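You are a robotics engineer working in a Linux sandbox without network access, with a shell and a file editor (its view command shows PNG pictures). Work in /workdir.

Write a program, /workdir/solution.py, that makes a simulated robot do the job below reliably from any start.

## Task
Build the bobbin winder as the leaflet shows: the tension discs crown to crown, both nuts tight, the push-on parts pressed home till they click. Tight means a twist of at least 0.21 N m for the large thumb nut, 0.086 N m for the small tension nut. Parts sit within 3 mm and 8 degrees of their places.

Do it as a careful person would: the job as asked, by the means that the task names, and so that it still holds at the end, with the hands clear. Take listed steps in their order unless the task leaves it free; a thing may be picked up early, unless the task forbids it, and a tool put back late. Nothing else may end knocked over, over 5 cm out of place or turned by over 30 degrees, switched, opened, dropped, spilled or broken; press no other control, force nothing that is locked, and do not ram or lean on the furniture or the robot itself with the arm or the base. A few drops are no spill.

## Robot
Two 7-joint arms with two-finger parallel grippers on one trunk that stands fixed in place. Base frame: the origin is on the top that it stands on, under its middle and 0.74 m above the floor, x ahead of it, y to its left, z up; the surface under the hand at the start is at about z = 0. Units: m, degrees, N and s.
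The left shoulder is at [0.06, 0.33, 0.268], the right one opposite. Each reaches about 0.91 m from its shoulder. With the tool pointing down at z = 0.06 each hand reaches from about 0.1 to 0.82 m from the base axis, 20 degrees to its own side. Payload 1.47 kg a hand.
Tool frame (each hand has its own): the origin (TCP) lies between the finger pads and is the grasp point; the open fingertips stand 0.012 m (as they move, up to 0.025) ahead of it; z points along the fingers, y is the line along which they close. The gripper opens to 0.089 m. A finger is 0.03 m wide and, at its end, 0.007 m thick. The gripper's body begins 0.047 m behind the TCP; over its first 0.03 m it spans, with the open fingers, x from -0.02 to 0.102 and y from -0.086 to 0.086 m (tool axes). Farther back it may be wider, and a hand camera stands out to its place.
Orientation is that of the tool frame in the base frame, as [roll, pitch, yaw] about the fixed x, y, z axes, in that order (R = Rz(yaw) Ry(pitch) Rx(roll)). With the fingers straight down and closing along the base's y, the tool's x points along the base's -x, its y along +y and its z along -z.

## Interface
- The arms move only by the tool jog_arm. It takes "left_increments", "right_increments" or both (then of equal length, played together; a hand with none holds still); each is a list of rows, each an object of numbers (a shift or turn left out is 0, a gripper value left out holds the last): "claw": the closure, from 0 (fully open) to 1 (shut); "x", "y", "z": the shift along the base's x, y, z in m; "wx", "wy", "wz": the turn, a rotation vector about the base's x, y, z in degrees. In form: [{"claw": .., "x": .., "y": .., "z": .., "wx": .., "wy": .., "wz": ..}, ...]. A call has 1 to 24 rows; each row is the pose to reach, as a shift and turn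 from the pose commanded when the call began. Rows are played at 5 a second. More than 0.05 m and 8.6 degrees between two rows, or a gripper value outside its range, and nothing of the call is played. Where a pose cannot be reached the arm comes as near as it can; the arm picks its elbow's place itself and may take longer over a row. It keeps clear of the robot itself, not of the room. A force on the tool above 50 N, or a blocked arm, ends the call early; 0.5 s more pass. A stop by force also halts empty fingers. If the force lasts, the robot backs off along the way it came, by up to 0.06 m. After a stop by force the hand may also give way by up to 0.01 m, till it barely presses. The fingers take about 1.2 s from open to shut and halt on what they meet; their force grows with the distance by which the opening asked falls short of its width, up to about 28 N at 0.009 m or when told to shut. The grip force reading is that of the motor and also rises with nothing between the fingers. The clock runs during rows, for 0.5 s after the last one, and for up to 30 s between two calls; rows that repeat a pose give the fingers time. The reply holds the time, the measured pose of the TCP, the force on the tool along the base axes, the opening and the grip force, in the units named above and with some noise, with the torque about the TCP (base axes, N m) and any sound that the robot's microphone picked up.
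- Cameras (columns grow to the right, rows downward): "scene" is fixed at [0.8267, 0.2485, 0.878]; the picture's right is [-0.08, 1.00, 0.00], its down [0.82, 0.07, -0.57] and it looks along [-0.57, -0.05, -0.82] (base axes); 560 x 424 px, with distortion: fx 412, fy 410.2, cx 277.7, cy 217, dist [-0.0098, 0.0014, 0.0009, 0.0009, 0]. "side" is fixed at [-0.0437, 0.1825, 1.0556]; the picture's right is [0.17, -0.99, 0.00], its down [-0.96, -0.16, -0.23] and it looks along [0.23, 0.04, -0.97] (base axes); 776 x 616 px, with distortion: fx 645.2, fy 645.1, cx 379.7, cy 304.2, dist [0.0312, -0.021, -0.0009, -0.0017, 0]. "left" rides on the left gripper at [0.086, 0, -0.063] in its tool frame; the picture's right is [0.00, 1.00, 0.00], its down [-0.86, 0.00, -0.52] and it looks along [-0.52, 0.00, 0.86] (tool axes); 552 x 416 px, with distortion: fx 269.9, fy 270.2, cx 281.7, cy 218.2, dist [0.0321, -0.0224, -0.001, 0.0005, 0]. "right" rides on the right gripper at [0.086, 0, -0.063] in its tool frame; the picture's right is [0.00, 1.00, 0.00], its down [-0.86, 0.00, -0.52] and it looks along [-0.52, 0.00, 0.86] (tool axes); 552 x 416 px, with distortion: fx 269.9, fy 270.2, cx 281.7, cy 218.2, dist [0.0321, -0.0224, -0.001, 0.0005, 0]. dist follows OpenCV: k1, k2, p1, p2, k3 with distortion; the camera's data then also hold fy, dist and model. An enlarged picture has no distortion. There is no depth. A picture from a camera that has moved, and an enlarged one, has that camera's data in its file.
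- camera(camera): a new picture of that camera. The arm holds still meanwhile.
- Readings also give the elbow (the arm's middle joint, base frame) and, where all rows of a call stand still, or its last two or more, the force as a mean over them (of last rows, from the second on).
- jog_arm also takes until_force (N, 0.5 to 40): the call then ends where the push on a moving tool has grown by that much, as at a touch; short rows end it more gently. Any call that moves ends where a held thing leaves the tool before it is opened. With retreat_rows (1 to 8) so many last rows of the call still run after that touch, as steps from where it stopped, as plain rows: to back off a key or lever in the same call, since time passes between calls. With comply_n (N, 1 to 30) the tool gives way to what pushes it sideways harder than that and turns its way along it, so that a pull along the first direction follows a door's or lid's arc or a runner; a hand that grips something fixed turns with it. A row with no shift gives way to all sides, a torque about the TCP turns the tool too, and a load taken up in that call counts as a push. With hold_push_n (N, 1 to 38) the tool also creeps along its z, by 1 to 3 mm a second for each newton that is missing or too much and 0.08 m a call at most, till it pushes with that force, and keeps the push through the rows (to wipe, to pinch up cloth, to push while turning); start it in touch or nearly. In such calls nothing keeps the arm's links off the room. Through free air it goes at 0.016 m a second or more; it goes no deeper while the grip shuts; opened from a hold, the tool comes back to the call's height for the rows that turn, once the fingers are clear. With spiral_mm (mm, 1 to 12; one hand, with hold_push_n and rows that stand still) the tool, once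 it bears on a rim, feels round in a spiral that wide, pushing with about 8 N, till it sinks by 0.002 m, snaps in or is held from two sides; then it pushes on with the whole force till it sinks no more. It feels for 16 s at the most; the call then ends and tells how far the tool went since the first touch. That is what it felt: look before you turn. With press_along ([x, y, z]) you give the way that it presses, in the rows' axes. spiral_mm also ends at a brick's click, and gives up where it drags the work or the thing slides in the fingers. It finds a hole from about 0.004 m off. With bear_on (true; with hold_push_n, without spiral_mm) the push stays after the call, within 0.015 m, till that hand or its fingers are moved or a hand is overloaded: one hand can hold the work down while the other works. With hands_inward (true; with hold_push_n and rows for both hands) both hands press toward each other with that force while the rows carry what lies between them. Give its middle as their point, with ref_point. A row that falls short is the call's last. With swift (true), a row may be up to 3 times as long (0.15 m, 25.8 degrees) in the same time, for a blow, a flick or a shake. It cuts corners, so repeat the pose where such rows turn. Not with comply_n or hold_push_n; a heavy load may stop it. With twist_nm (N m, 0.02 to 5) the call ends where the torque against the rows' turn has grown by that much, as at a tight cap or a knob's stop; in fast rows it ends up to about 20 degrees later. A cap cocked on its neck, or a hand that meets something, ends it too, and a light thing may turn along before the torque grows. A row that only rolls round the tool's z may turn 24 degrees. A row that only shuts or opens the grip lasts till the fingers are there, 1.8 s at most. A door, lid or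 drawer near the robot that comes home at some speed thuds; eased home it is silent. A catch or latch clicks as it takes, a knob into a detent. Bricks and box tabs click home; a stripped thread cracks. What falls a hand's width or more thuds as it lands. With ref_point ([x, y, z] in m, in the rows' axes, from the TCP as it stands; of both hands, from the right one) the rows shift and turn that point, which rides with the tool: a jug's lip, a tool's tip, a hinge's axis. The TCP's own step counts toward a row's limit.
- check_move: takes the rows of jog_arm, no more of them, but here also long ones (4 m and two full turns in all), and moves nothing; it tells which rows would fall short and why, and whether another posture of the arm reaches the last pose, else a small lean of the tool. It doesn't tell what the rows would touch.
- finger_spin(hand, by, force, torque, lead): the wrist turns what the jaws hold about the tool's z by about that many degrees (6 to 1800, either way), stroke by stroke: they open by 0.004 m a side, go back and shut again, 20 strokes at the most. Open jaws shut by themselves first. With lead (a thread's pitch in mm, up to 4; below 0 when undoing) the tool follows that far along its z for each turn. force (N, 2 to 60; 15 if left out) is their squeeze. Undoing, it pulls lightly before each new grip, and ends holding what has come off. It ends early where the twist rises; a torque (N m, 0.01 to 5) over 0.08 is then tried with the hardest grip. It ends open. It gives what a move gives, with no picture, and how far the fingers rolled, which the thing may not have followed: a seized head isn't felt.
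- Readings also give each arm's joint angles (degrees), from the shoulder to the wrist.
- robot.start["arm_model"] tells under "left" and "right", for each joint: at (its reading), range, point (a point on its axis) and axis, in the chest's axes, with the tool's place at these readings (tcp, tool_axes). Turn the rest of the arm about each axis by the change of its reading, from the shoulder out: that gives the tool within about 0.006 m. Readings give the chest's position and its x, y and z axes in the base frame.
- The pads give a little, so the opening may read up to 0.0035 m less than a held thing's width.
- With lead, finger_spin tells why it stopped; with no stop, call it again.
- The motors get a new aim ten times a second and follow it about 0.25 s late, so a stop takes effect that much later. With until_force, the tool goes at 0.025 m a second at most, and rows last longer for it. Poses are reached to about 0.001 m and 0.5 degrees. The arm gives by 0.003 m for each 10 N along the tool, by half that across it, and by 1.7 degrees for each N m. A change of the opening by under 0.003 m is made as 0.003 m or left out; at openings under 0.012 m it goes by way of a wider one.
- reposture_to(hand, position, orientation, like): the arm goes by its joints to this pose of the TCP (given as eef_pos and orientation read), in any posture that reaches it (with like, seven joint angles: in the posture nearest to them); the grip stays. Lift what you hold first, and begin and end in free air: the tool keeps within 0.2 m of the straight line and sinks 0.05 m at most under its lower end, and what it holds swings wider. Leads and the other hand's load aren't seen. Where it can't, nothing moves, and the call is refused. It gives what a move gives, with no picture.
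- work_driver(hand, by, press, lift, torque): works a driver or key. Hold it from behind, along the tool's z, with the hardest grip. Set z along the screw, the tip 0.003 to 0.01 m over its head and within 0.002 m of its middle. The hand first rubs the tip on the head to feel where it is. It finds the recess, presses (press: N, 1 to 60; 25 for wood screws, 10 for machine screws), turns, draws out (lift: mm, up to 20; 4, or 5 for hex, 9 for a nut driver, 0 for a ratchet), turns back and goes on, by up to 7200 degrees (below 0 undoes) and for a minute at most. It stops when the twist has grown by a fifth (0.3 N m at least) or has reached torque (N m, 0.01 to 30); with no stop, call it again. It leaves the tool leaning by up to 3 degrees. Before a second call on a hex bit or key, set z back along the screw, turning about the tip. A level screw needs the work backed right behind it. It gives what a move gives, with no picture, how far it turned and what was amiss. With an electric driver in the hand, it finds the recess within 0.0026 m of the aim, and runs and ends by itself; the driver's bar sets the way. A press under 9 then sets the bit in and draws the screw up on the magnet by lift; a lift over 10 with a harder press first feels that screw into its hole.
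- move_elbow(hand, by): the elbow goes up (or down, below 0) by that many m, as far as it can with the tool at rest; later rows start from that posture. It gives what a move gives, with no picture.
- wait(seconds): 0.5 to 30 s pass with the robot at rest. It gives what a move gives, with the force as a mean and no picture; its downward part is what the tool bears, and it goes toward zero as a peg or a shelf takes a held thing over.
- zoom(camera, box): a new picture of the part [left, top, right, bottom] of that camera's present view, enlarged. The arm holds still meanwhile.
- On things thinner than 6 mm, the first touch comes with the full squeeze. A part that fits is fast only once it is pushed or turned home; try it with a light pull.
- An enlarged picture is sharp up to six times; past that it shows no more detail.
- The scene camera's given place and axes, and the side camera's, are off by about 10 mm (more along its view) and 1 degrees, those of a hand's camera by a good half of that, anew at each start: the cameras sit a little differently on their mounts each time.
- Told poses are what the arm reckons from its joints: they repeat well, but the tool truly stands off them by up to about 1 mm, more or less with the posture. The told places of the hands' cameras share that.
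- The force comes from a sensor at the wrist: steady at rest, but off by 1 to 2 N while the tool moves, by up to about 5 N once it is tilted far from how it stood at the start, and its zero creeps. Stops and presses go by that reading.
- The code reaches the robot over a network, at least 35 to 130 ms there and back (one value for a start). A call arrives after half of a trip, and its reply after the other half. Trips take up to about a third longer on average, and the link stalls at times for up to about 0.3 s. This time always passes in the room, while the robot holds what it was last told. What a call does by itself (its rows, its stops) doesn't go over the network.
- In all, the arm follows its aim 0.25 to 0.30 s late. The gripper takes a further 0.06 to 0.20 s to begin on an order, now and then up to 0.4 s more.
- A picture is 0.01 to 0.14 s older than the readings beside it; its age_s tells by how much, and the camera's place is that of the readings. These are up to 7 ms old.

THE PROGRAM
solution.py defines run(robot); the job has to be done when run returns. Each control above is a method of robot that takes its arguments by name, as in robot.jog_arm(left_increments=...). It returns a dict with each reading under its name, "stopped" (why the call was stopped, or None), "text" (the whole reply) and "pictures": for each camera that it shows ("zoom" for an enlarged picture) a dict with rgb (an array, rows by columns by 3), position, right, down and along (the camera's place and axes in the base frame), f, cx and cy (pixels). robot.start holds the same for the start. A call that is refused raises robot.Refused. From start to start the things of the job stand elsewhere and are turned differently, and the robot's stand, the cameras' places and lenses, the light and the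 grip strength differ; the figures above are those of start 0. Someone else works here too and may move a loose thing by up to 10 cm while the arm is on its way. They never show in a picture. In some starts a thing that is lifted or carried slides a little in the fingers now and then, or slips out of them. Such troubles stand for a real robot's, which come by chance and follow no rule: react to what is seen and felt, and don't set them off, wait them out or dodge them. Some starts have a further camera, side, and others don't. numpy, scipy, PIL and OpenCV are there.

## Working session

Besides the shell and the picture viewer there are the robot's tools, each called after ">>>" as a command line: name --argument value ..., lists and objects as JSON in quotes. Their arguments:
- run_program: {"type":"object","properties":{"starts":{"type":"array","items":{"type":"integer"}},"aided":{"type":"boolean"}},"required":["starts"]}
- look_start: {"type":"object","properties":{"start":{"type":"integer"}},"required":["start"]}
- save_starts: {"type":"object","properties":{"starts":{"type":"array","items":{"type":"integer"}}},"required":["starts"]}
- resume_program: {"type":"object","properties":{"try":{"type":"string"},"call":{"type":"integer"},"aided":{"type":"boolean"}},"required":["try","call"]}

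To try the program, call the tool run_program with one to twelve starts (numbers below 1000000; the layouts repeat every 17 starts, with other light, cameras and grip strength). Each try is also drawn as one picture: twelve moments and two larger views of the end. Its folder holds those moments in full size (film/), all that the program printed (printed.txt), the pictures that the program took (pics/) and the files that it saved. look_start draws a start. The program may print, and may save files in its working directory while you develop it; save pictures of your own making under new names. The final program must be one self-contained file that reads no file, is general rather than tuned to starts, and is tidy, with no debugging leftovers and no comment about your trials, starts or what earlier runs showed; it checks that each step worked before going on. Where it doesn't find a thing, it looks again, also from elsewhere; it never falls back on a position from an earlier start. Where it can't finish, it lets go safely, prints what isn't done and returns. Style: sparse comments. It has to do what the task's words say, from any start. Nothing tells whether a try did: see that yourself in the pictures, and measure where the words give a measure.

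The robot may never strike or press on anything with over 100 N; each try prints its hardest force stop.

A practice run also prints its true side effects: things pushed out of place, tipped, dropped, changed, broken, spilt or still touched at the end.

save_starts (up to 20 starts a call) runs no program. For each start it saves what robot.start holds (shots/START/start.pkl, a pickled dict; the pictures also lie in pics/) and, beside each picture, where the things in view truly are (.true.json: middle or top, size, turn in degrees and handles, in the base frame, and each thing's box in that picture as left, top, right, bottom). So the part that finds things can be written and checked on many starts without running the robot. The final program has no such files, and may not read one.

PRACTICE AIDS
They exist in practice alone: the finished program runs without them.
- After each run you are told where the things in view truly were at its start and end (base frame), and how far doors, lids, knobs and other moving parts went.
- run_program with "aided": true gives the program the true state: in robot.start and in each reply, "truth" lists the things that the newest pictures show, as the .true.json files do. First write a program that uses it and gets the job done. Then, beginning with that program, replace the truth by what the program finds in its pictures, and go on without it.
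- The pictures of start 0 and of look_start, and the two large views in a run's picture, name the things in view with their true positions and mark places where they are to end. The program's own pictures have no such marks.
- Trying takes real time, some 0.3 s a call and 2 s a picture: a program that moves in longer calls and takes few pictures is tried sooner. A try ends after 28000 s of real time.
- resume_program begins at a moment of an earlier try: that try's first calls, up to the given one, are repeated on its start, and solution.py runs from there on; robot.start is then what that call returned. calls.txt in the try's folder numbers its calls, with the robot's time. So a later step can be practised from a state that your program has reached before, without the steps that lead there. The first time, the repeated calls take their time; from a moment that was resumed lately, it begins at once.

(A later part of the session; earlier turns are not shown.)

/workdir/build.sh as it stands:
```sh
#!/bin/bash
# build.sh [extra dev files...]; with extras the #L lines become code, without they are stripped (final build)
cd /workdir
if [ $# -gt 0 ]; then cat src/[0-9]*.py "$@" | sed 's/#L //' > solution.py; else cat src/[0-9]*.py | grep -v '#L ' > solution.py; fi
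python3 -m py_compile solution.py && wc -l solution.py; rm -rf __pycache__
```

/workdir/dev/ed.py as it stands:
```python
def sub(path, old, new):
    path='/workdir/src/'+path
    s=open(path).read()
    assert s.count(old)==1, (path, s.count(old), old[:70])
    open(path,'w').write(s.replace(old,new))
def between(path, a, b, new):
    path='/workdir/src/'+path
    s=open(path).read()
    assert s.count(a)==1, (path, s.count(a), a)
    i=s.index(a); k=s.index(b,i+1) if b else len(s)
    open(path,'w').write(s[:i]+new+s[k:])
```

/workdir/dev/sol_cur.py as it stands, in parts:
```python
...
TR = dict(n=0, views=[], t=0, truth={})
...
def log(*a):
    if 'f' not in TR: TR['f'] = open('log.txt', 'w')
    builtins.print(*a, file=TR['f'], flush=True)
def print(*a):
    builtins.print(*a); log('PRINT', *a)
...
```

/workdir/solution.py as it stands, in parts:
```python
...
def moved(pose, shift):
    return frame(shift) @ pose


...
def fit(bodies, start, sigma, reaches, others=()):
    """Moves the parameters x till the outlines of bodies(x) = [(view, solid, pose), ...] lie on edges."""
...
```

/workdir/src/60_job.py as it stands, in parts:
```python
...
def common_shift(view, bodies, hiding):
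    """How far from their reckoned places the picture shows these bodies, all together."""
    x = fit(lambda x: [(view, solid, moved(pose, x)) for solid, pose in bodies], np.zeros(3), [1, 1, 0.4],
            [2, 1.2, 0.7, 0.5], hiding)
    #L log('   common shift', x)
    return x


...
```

```bash
cd /workdir; grep -n "#L.*print(" src/*.py | cut -c1-200; grep -n "#L" src/*.py | grep -v "#L log(" | cut -c1-220; grep -v '#L ' src/50_pick.py
```

```text
src/60_job.py:366:                #L print('MISHAP', TR['t'], trouble)
src/60_job.py:366:                #L print('MISHAP', TR['t'], trouble)
src/60_job.py:382:    #L TR['job'] = job
src/60_job.py:387:            #L TR['tag'] = todo[0]; log('=====', todo[0], TR['t'], time.process_time())


# ---------------------------------------------------------------- taking and putting down

CARRY_HEIGHT = 68
THIN = 1  # with less headroom a part has to be pinched by the fingers' corners
LEANS = tuple(sign * lean for lean in (0, 12, 20, 26, 35, 45, 55, 63, 70) for sign in (1, -1))

# A held part is to come down by rise to any of the poses, and may be let go above it by any of the lifts.
Goal = namedtuple('Goal', 'poses rise lifts leans')


def squared(pose):
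    """The same axis and foot, with x in the upright plane through the axis."""
    return frame(place_of(pose), heading(axis_of(pose)) * Z) @ frame(turn=tilt_of(pose) * Y)


def reversed_pose(name, pose):
    return pose @ frame(PARTS[name].solid.height * Z, 180 * X)


def spun(pose):
    return np.array([pose @ frame(turn=spin * Z) for spin in YAWS])


def corner_grasps(foot, width):
    """Tool poses that pinch a flat, thin part with the corners of the fingers, which alone get low enough on it."""
    corner = (-FINGER_HALF_WIDTH, 0, tip_reach(width))
    tools = [downward(yaw, -lean) for lean in (63, 70) for yaw in YAWS]
    return np.array([moved(tool, foot + unit(axis_of(tool) * [1, 1, 0]) - apply(tool, corner)) for tool in tools])


class Picker(Store):
    """Takes loose parts so that they can be brought to a goal, by way of the bench if need be."""

    def headroom(self, name, pose, hold):
        """How far the fingertips may reach below the place where they take a part."""
        return apply(pose, hold.height * Z)[2] - self.support_under(middle_of(name, pose))[1] - 0.7

    def grasps(self, name, pose, hold, leans):
        """Tool poses that take a part across its axis with the fingertips clear of its support, and their costs."""
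        contact, skin = apply(pose, hold.height * Z), apply(pose, skin_of(PARTS[name].solid)[:, :3])
        headroom, tools, costs = self.headroom(name, pose, hold), [], []
        if headroom < THIN:
            tools = corner_grasps(contact - (headroom + 0.7) * Z, hold.width)
            return tools, 10 + 8 * axis_of(tools)[:, 2]
        for yaw in YAWS:
            square = squared(pose) @ downward(yaw)
            plumb = 5 * round(np.degrees(np.arctan2(-square[2, 0], -square[2, 2])) / 5)
            for tilt in {0, *(plumb + lean for lean in leans)}:
                tool = square @ frame(turn=tilt * Y)
                lean, roll, down = -tool[2, :3]
                room = headroom - abs(roll) * (hold.width / 2 + 7)
                overhang = min(room, hold.depth + 12 * abs(lean)) / (2 * abs(lean) + 1e-6)
                least = np.clip(FINGER_HALF_WIDTH - overhang, 0, 10)
                asides = {np.sign(lean) * least, *((-9, 9) if leans or tilt else ())}
                for aside in asides if down > 0.3 > abs(roll) else ():
                    depth = min(hold.depth, (room - FINGER_HALF_WIDTH * abs(lean) + aside * lean) / down)
                    at = moved(tool, contact - apply(tool, (aside, 0, tip_reach(hold.width) - depth)))
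                    x, y, z = apply(inverse(at), skin).T
                    between = (abs(x) < FINGER_HALF_WIDTH + 1) & (z < tip_reach(hold.width) + 0.5)
                    if depth > min(2.5, headroom - 0.3) and (abs(y[between]) <= hold.width / 2 + 0.5).all():
                        tools.append(at)
                        costs.append(abs(tilt) / 25 + 2 * lean ** 2 + 12 * abs(roll) + 4 / max(depth, 1)
                                     + abs(aside) / 8)
        return np.reshape(tools, (-1, 4, 4)), np.array(costs)

    def grasp_room(self, name, pose, hold, tools):
        """The room round the fingers while they close on a part."""
        near = (name, self.support_under(middle_of(name, pose))[0])
        return np.minimum(*(self.hand_room(tools, hold.width + more, near=near, held=('unseen',)) for more in (0, 11)))

    def place_options(self, hand, name, grip, width, goal):
        """Ways to bring a part, gripped like this, to a goal; each is tagged with the part's pose and the lift."""
        tools, held = goal.poses @ inverse(grip), (name, 'unseen')
        lifts = np.full(len(tools), np.inf)
        for lift in goal.lifts:
            index = np.flatnonzero(lifts == np.inf)
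            lifted = raised(tools[index], lift)
            room = np.minimum(*(self.hand_room(lifted, width + more, held=held) for more in (1.5, 7)))
            lifts[index[room > 0.7]] = lift
        index = np.flatnonzero(lifts < np.inf)
        poses, tools, lifts = goal.poses[index], tools[index], lifts[index]
        return [option._replace(tag=(poses[option.tag], lifts[option.tag])) for option in self.options(
            hand, raised(tools, lifts), width + 7, goal.rise - lifts, 0.3 * lifts, held=held)]

    def picks(self, name, pose, leans):
        """Ways to take a part; each is tagged with the part's pose and the hold."""
        part, picks = PARTS[name], []
        near = (name, self.support_under(middle_of(name, pose))[0])
        rise = max(CARRY_HEIGHT, part.solid.height * abs(pose[2, 2]) + 25 - part.holds[0].height + part.holds[0].depth)
        for way_up in [pose, reversed_pose(name, pose)] if name in REVERSIBLE else [pose]:
            for hold in part.holds[:None if leans else 1]:
                tools, costs = self.grasps(name, way_up, hold, leans)
                costs = costs + 12 * np.exp(-self.grasp_room(name, pose, hold, tools).clip(-5) / 0.8)
                picks += [pick._replace(tag=(way_up, hold), cost=pick.cost + 0.5 * (hand is not self.busy))
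                          for hand in self.ready_hands()
                          for pick in self.options(hand, tools, hold.width + 11, rise, costs, near, ('unseen',))
                          if pick.cost < 40]
        return sorted(picks, key=lambda pick: pick.cost)

    def plan(self, name, pose, goal):
        """The picks from which a part can be brought to a goal, with their whole cost."""
        plans, onward, cheapest = [], {}, np.inf
        for leans in ((), goal.leans)[:1 + bool(goal.leans)]:
            for pick in self.picks(name, pose, leans):
                if pick.cost > cheapest + 1:
                    break
                grip = inverse(pick.pose) @ pick.tag[0]
                key = (pick.hand.side, *np.round(np.r_[place_of(grip) / 2, 12 * grip[:3, 0 if name == 'wheel' else 2]]))
                if key not in onward:
                    onward[key] = self.place_options(pick.hand, name, grip, pick.tag[1].width, goal)[:1]
                for place in onward[key]:
                    plans.append(pick._replace(cost=pick.cost + place.cost))
                    cheapest = min(cheapest, plans[-1].cost)
            if cheapest < 13:
                break
        return plans

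    def pick(self, name, goal):
        """Takes a loose part; returns the hand, or None if no grasp leads to the goal."""
        for count in range(4):
            option = self.reach(self.plan(name, self.loose[name].pose, goal))
            if option is None:
                return None
            hand, (planned, hold) = option.hand, option.tag
            self.inspect(hand, name)
            pose = self.loose[name].pose
            pose = reversed_pose(name, pose) if name in REVERSIBLE and axis_of(pose) @ axis_of(planned) < 0 else pose
            before, after = (apply(each, hold.height * Z) for each in (planned, pose))
            turn = (turn_between(planned, pose) if name == 'wheel'
                    else np.degrees(np.cross(axis_of(planned), axis_of(pose))))
            target = frame(after, turn) @ frame(-before) @ option.pose
            change = max(norm(after - before) / 3, abs(after - before)[2], norm(turn) / 4)
            if (axis_of(pose) @ axis_of(planned) > 0 and change < 1 + count / 3
                    and self.grasp_room(name, pose, hold, target[None])[0] > 1 - count / 2):
                self.grasp(hand, name, pose, hold, target)
                return hand
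        raise Trouble(f'the {name} could not be measured')

    def grasp(self, hand, name, pose, hold, target):
        tips = apply(target, finger_spheres(hold.width)[-4:, :3])[:, 2].min() - 0.5
        top = apply(pose, skin_of(PARTS[name].solid)[:, :3])[:, 2].max()
        advance = (tip_reach(hold.width) - tip_reach(hand.width)) * -target[2, 2]
        close_to_support = tips < self.support_under(middle_of(name, pose))[1] + 1.5
        thin = self.headroom(name, pose, hold) < THIN
        self.jog(hand, raised(target, max(top + 8 - tips, 10)))
        if (self.jog(hand, raised(target, 3), step=4, until_force=4)
                or self.jog(hand, raised(target, -(advance + 2 + 2 * thin) * close_to_support), step=1, until_force=3)):
            self.jog(hand, raised(hand.aim, advance + 0.4 * (not thin)))
        elif close_to_support:
            self.jog(hand, target)
        if hand.pose[2, 3] < target[2, 3] + 2.5:
            if thin:  # the full squeeze would make the fingers ride up on it while it lies
                self.set_jaws(hand, hold.width + 4.5)
                self.jog(hand, hand.aim, hold.width - 1.4, dwell=3)
                self.jog(hand, raised(hand.aim, 6), step=2)
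            self.jog(hand, hand.aim, 0, dwell=2)
        self.forget_part(name)
        self.last_seen[name] = middle_of(name, pose)
        if not hold.width - 4 < hand.width < hold.width + 2:
            hand.balked.append(raised(target, hand.hover - target[2, 3]))
            raise Trouble(f'the fingers missed the {name}')
        grip = inverse(hand.pose) @ raised(pose, 6 * thin)
        contact = apply(grip, hold.height * Z)
        square = np.degrees(np.cross(axis_of(grip), unit(axis_of(grip) * [1, 0, 1])))
        hand.held, hand.held_width, hand.came_from = name, hand.width, pose
        self.origins.setdefault(name, pose)
        self.set_grip(hand, frame(contact * [1, 0, 1], square) @ frame(-contact) @ grip)
        self.sort_out()
        self.measure_grip(hand, resting=True)
        self.jog(hand, raised(hand.aim, 6), step=3)
        self.withdraw(hand)

    def set_grip(self, hand, grip):
        hand.grip, hand.load = grip, carried(grip[None], skin_of(PARTS[hand.held].solid))[0]

    def measure_grip(self, hand, resting=False):
        """Sees how the part sits between the fingers; tells whether it has slid.

        One picture hardly tells a shift along the fingers from one across them. But while the part still rests its
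        height is known, and later it is far likelier to slide down than aside."""
        name = hand.held
        view = self.zoom(hand, middle_of(name, hand.pose @ hand.grip), 22 + size_of(name))
        down = unit(-view.tool[2, :3] * [1, 0, 1])
        axes = np.array([np.cross(Y, down), Y, down])

        def grip_at(x):
            return swung(name, hand.grip, np.r_[x[:3] @ axes, x[3:]])

        def bodies(x):
            return [(view, *body) for body in bodies_of(name, view.tool @ grip_at(x))]

        def share(x, slack=0.25):
            found, length = view.support(*bodies(x)[0][1:], slack=slack)
            return found * min(1, length / (whole + 1e-6))

        def fitted(asides, drops, tilts, sigma):
            starts = [np.r_[aside, 0.0, drop, 0, tilt, 0] for aside in asides for drop in drops for tilt in tilts]
            rough = max(starts, key=lambda x: share(x, 0.6) - 0.015 * norm(x * [1, 0, 0.35, 0, 0.3, 0]))
            return fit(bodies, rough, sigma, [2, 1.2, 0.7, 0.4, 0.3])

        whole = view.support(*bodies(np.zeros(6))[0][1:])[1]
        if resting:
            x = fitted([0], [0], [0], [1.5, 0.5, 0.15, 0.4, 0.5, 2])
        else:
            x = fitted([0], range(-4, 13), [0], [0.12, 0.3, 2, 0.3, 0.4, 2])
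            free = fitted(np.arange(-7.5, 8, 1.5), (-4, -2, 0, 2, 4), range(-20, 21, 5), [2, 0.5, 2, 0.7, 4, 2])
            x = free if share(free) > share(x) + 0.3 else x
        self.set_grip(hand, grip_at(x))
        return (abs(x[[0, 2, 4]]) > [1.5, 1.5, 3]).any()

    def let_go(self, hand, width):
        hand.empty()
        self.set_jaws(hand, width + 8)
        self.withdraw(hand)

    def free_spots(self):
        """A few places on the bench with room round them, within easy reach of the hands; the best first."""
        grid = apply(self.room, np.mgrid[-400:401:20, -280:141:20, 0:1].reshape(3, -1).T)
        room = distances(self.blocks(('bench', 'unseen')), np.c_[grid + 6 * Z, np.zeros(len(grid))])
        stretch = np.mean([((norm(grid - hand.foot) - 420) / 160) ** 2 for hand in self.ready_hands()], 0)
        sides = np.cross(self.busy.foot, np.vstack([place_of(self.plate), grid]))[:, 2] > 0
        past_mast = sides[1:] != sides[0]
        costs, spots = 12 * np.exp(-room / 35) + stretch + 4 * past_mast + norm(grid - place_of(self.plate)) / 300, []
        for _ in range(3):
            spots.append(grid[costs.argmin()])
            costs = costs + 20 * (norm(grid - spots[-1]) < 130)
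        return spots

    def rests(self, name):
        """Poses in which a part may be let go on a free spot, grouped by tilt and spot, the more upright first."""
        solid, spots = PARTS[name].solid, self.free_spots()
        tilts = [tilt for tilt in map(tilt_of, solid.stances) if tilt < 135]
        if tilts[0] < 1:
            tipping = np.degrees(np.arctan2(solid.outline[solid.outline[:, 1] < 0.1, 0].max(), solid.middle[2]))
            tilts += [share * tipping for share in (0.4, 0.8) if tipping > 40]
        return [standing(solid, tilt, spot) for tilt in sorted(tilts) for spot in spots]

    def bench_goal(self, poses, lifts=(0, 2, 4)):
        return Goal(np.concatenate([spun(pose) for pose in poses]), CARRY_HEIGHT + lifts[0], lifts, LEANS)

    def set_down(self, hand, wished=()):
        """Puts the held part on the bench: as wished, or so that it rests, or back, or else just as it is held."""
        name = hand.held
        as_held = standing(PARTS[name].solid, tilt_of(hand.pose @ hand.grip), self.free_spots()[0])
        goals = [self.bench_goal(poses) for poses in (*self.rests(name), [hand.came_from])]
        for goal in (*wished, *goals, self.bench_goal(as_held, range(0, 30, 3))):
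            option = self.reach(self.place_options(hand, name, hand.grip, hand.held_width, goal))
            if option is not None:
                self.jog(hand, raised(option.pose, 14))
                self.jog(hand, raised(option.pose, -1.5 * (option.tag[1] == 0)), step=1.5, until_force=3)
                self.last_seen[name] = middle_of(name, hand.pose @ hand.grip)
                return self.let_go(hand, hand.width + 4)
        raise Impasse(f'the {name} can be neither put on nor put down')

    def stopovers(self, name, goal):
        """Goals on free spots for a part: more upright than it is, or at least so that it can go on to its goal."""
        tilt = tilt_of(self.loose[name].pose)
        tilt = min(tilt, 180 - tilt) if name in REVERSIBLE else tilt
        if tilt > 135:
            yield from (self.bench_goal(poses) for poses in self.rests(name) if tilt_of(poses[0]) > tilt - 110)
            yield from self.overturns(name)
            return
        for poses in self.rests(name):
            if tilt_of(poses[0]) > tilt - 20:
                plans = [self.plan(name, pose, goal) if tilt_of(pose) < tilt + 35 else [] for pose in poses]
                costs = [min((pick.cost for pick in plan), default=np.inf) for plan in plans]
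                poses = [pose for pose, cost in zip(poses, costs) if cost < min(*costs, 20) + 2.5]
            if poses:
                yield self.bench_goal(poses)

    def overturns(self, name):
        """Goals for a part that lies upside down: just past its tipping point, as low as the hand allows.

        A thin one goes back onto its peg first, where the fingers can take it aslant."""
        solid, spots = PARTS[name].solid, self.free_spots()
        for lift, past in ((0, 30), (0, 18), (20, 30), (20, 18), (0, 9), (20, 9)):
            poses = [pose for spot in spots[:2] for pose in standing(solid, tipping(solid) - past, spot)]
            yield self.bench_goal(poses, range(lift, lift + 20, 4))
        if name in self.origins and norm(place_of(self.origins[name] - self.loose[name].pose)) > 20:
            yield self.bench_goal([reversed_pose(name, self.origins[name])])

    def rearrange(self, name, goal):
        for stopover in self.stopovers(name, goal) if self.picks(name, self.loose[name].pose, LEANS) else ():
            hand = self.pick(name, stopover)
            if hand is not None:
                return self.set_down(hand, [stopover])
        self.nudge(name)

    def drags(self, name):
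        """Ways to put the shut fingertips on a part's top; each is tagged with a drag toward freer ground."""
        skin = apply(self.loose[name].pose, skin_of(PARTS[name].solid)[:, :3])
        crest = skin[skin[:, 2] > skin[:, 2].max() - 1].mean(0)
        blocks = self.blocks(('bench', 'unseen', name, self.support_under(crest)[0]))
        corners = [(x, y, tip_reach(0)) for x in (-FINGER_HALF_WIDTH, FINGER_HALF_WIDTH) for y in (-7, 7)]
        manner, poses, ways, costs = dict(near=(name,), held=('unseen',)), [], [], []
        wide_bore = PARTS[name].solid.bore > 6  # the tips' short edge would wedge in it
        attitudes = [(lean, turn) for lean in (0, 25, 50) for turn in range(0, 360, 90)
                     if not (wide_bore and lean and turn % 180 == 0)]
        for yaw in YAWS:
            way = 40 * downward(yaw)[:3, 0]
            room = [distances(blocks, np.c_[skin + share * way, 0 * skin[:, 0]]).min() for share in (0.2, 0.5, 1)]
            for lean, turn in attitudes:
                pose = frame(turn=lean * np.cross(Z, unit(way))) @ downward(yaw + turn)
                tips = apply(pose, corners)
                back = 0.2 * (lean == 0 and turn % 180 == 0)
                pose = moved(pose, crest - back * way - tips[tips[:, 2] < tips[:, 2].min() + 1].mean(0))
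                if self.hand_room(np.linspace(pose, moved(pose, way), 5), 0, **manner).min() > 0.5:
                    poses, ways = poses + [pose], ways + [way]
                    costs.append(3 * np.exp(-np.array(room) / 8).sum() - 5 * back + lean / 20 + self.random.uniform())
        return [option._replace(tag=ways[option.tag]) for hand in self.ready_hands() for rise in (CARRY_HEIGHT, 15)
                for option in self.options(hand, poses, 0, rise, np.add(costs, 60 / rise), **manner)]

    def nudge(self, name):
        option = self.reach(self.drags(name))
        if option is None:
            raise Trouble(f'the {name} is out of reach')
        hand, way = option.hand, option.tag
        self.last_seen[name] = middle_of(name, self.loose[name].pose) + 0.7 * way
        self.forget_part(name)
        self.jog(hand, raised(option.pose, 8))
        self.jog(hand, option.pose, step=1.5, until_force=3)
        self.jog(hand, hand.aim, dwell=10, hold_push_n=5, press_along=[0, 0, -1])
        self.jog(hand, moved(hand.aim, way), step=3, until_force=10)
        self.jog(hand, raised(hand.aim, 12), step=4)
        self.withdraw(hand)

    def fetch(self, name, goal):
        """Gets a part into a hand so that it can go to its goal, and returns the hand."""
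        for count in range(5):
            if not self.sure_of(name):
                self.find(name)
            hand = self.pick(name, goal)
            if hand is not None:
                return hand
            if count == 0:
                hand, _ = self.look(self.ready_hands(), middle_of(name, self.loose[name].pose), 170, 200, skip=(name,))
                if hand is not None:
                    self.inspect(hand, name)
            else:
                self.rearrange(name, goal)
        raise Trouble(f'the {name} is out of reach')
```

```bash
cd /workdir; sed -n 360,370p src/60_job.py; cat > /tmp/e.py <<'EOF'
from ed import *
sub('60_job.py', """    x = fit(lambda x: [(view, solid, moved(pose, x)) for solid, pose in bodies], np.zeros(3), [1, 1, 0.4],
            [2, 1.2, 0.7, 0.5], hiding)
    #L log('   common shift', x)
    return x
""", """    return fit(lambda x: [(view, solid, moved(pose, x)) for solid, pose in bodies], np.zeros(3), [1, 1, 0.4],
               [2, 1.2, 0.7, 0.5], hiding)
""")
sub('60_job.py', """                #L print('MISHAP', TR['t'], trouble)
""", """                print(f'Mishap: {trouble}.')
                #L log('MISHAP', TR['t'], trouble)
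""")
EOF
cd dev; PYTHONPATH=. python3 /tmp/e.py; cd ..; ./build.sh; python3 /tmp/lint.py; awk 'length>120' solution.py; md5sum solution.py
```

```text
                    astray = self.last_seen[name] - place_of(self.plate @ self.home(name))
                    if not self.busy.held and norm(astray[:2]) < 25:
                        self.built[name] = self.home(name)
                    raise
            except Trouble as mishap:
                trouble = str(mishap)
                #L print('MISHAP', TR['t'], trouble)
                self.back_off(name)
        raise Impasse(trouble)

    def leave(self):
2273 solution.py
blocks unused args {'eye'}
never called run
unused global run
ca82c04a43641ba34e106091abf82aec  solution.py
```

>>> run_program --starts '[93,94]'

```text
start 93: the program ran to its end; ended at 1221 s after 816 calls; force stops 0; side effects: none; picture: runs/055_start93/film.png
truly, at the start (base frame, m): axle bush middle [0.162, 0.15, 0.012], turned -30.0 degrees; drive wheel middle [0.662, 0.242, 0.013], turned -125.0 degrees; flat washer middle [0.156, 0.049, 0.018], turned -134.0 degrees; bobbin spindle middle [0.31, 0.501, 0.018], turned -151.0 degrees; steel bobbin middle [0.479, 0.18, 0.006], turned 170.0 degrees; tension disc middle [0.131, 0.018, 0.022], turned -135.0 degrees; tension disc middle [0.092, -0.021, 0.022], turned -135.0 degrees; tension spring middle [0.15, -0.02, 0.019], turned -130.0 degrees; felt pad middle [0.209, 0.018, 0.022], turned -135.0 degrees; mint thread spool middle [0.374, 0.003, 0.028], turned -133.0 degrees; large thumb nut middle [0.55, 0.335, 0.008], turned 55.0 degrees; crank knob middle [0.481, 0.364, 0.01], turned 17.0 degrees; rubber tyre middle [0.131, -0.06, 0.024], turned -135.0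 degrees; small tension nut middle [0.519, 0.218, 0.006], turned -43.0 degrees; guide post middle [0.316, 0.021, 0.007], turned -90.0 degrees; spool pin middle [0.247, -0.021, 0.047], turned -135.0 degrees
truly, at the end (base frame, m): axle bush middle [0.378, 0.215, 0.03], turned -25.0 degrees; drive wheel middle [0.379, 0.215, 0.031], turned -135.0 degrees; flat washer middle [0.378, 0.215, 0.043], turned -71.0 degrees; bobbin spindle middle [0.329, 0.167, 0.034], turned 96.0 degrees; steel bobbin middle [0.329, 0.167, 0.044], turned 169.0 degrees; tension disc middle [0.269, 0.152, 0.026], turned -110.0 degrees; tension disc middle [0.27, 0.152, 0.03], turned -143.0 degrees; tension spring middle [0.269, 0.152, 0.039], turned -66.0 degrees; felt pad middle [0.264, 0.084, 0.022], turned -113.0 degrees; mint thread spool middle [0.265, 0.084, 0.052], turned -157.0 degrees; large thumb nut middle [0.378, 0.216, 0.052], turned 38.0 degrees; crank knob middle [0.349, 0.185, 0.044], turned -124.0 degrees; rubber tyre middle [0.329, 0.167, 0.022], turned -125.0 degrees; small tension nut middle [0.269, 0.152, 0.052], turned -48.0 degrees; guide post middle [0.317, 0.105, 0.025], turned 12.0 degrees; spool pin middle [0.265, 0.084, 0.047], turned -141.0 degrees
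The bobbin winder is built: tyre clicked, large nut tight at 0.43 N m, knob clicked, small nut tight at 0.20 N m, guide post clicked, spool pin clicked, stopper clicked

start 94: the program ran to its end; ended at 1317 s after 911 calls; force stops 0; side effects: none; picture: runs/055_start94/film.png
truly, at the start (base frame, m): axle bush middle [0.499, 0.138, 0.012], turned 92.0 degrees; drive wheel middle [0.534, 0.547, 0.013], turned -149.0 degrees; flat washer middle [0.17, 0.057, 0.021], turned -135.0 degrees; bobbin spindle middle [0.297, 0.318, 0.018], turned 26.0 degrees; steel bobbin middle [0.486, 0.095, 0.006], turned -131.0 degrees; tension disc middle [0.131, 0.018, 0.022], turned -135.0 degrees; tension disc middle [0.092, -0.021, 0.022], turned -135.0 degrees; tension spring middle [0.175, -0.032, 0.019], turned -121.0 degrees; felt pad middle [0.209, 0.018, 0.022], turned -135.0 degrees; mint thread spool middle [0.104, -0.134, 0.028], turned -97.0 degrees; large thumb nut middle [0.309, 0.455, 0.008], turned 19.0 degrees; crank knob middle [0.195, 0.224, 0.01], turned 122.0 degrees; rubber tyre middle [0.131, -0.06, 0.024], turned -135.0 degrees; small tension nut middle [0.484, 0.289, 0.006], turned -86.0 degrees; guide post middle [0.333, 0.047, 0.007], turned 174.0 degrees; spool pin middle [0.247, -0.021, 0.047], turned -135.0 degrees
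truly, at the end (base frame, m): axle bush middle [0.378, 0.216, 0.03], turned 121.0 degrees; drive wheel middle [0.378, 0.215, 0.032], turned -135.0 degrees; flat washer middle [0.378, 0.216, 0.043], turned -54.0 degrees; bobbin spindle middle [0.329, 0.167, 0.034], turned -29.0 degrees; steel bobbin middle [0.329, 0.167, 0.044], turned -160.0 degrees; tension disc middle [0.269, 0.152, 0.026], turned -101.0 degrees; tension disc middle [0.27, 0.152, 0.03], turned -126.0 degrees; tension spring middle [0.269, 0.153, 0.039], turned 44.0 degrees; felt pad middle [0.264, 0.083, 0.022], turned -153.0 degrees; mint thread spool middle [0.262, 0.084, 0.052], turned -34.0 degrees; large thumb nut middle [0.378, 0.216, 0.052], turned 17.0 degrees; crank knob middle [0.348, 0.185, 0.044], turned -134.0 degrees; rubber tyre middle [0.329, 0.167, 0.022], turned -32.0 degrees; small tension nut middle [0.269, 0.152, 0.052], turned -68.0 degrees; guide post middle [0.317, 0.105, 0.025], turned 12.0 degrees; spool pin middle [0.263, 0.084, 0.047], turned -113.0 degrees
The bobbin winder is built: tyre clicked, large nut tight at 0.33 N m, knob clicked, small nut tight at 0.15 N m, guide post clicked, spool pin clicked, stopper clicked
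```

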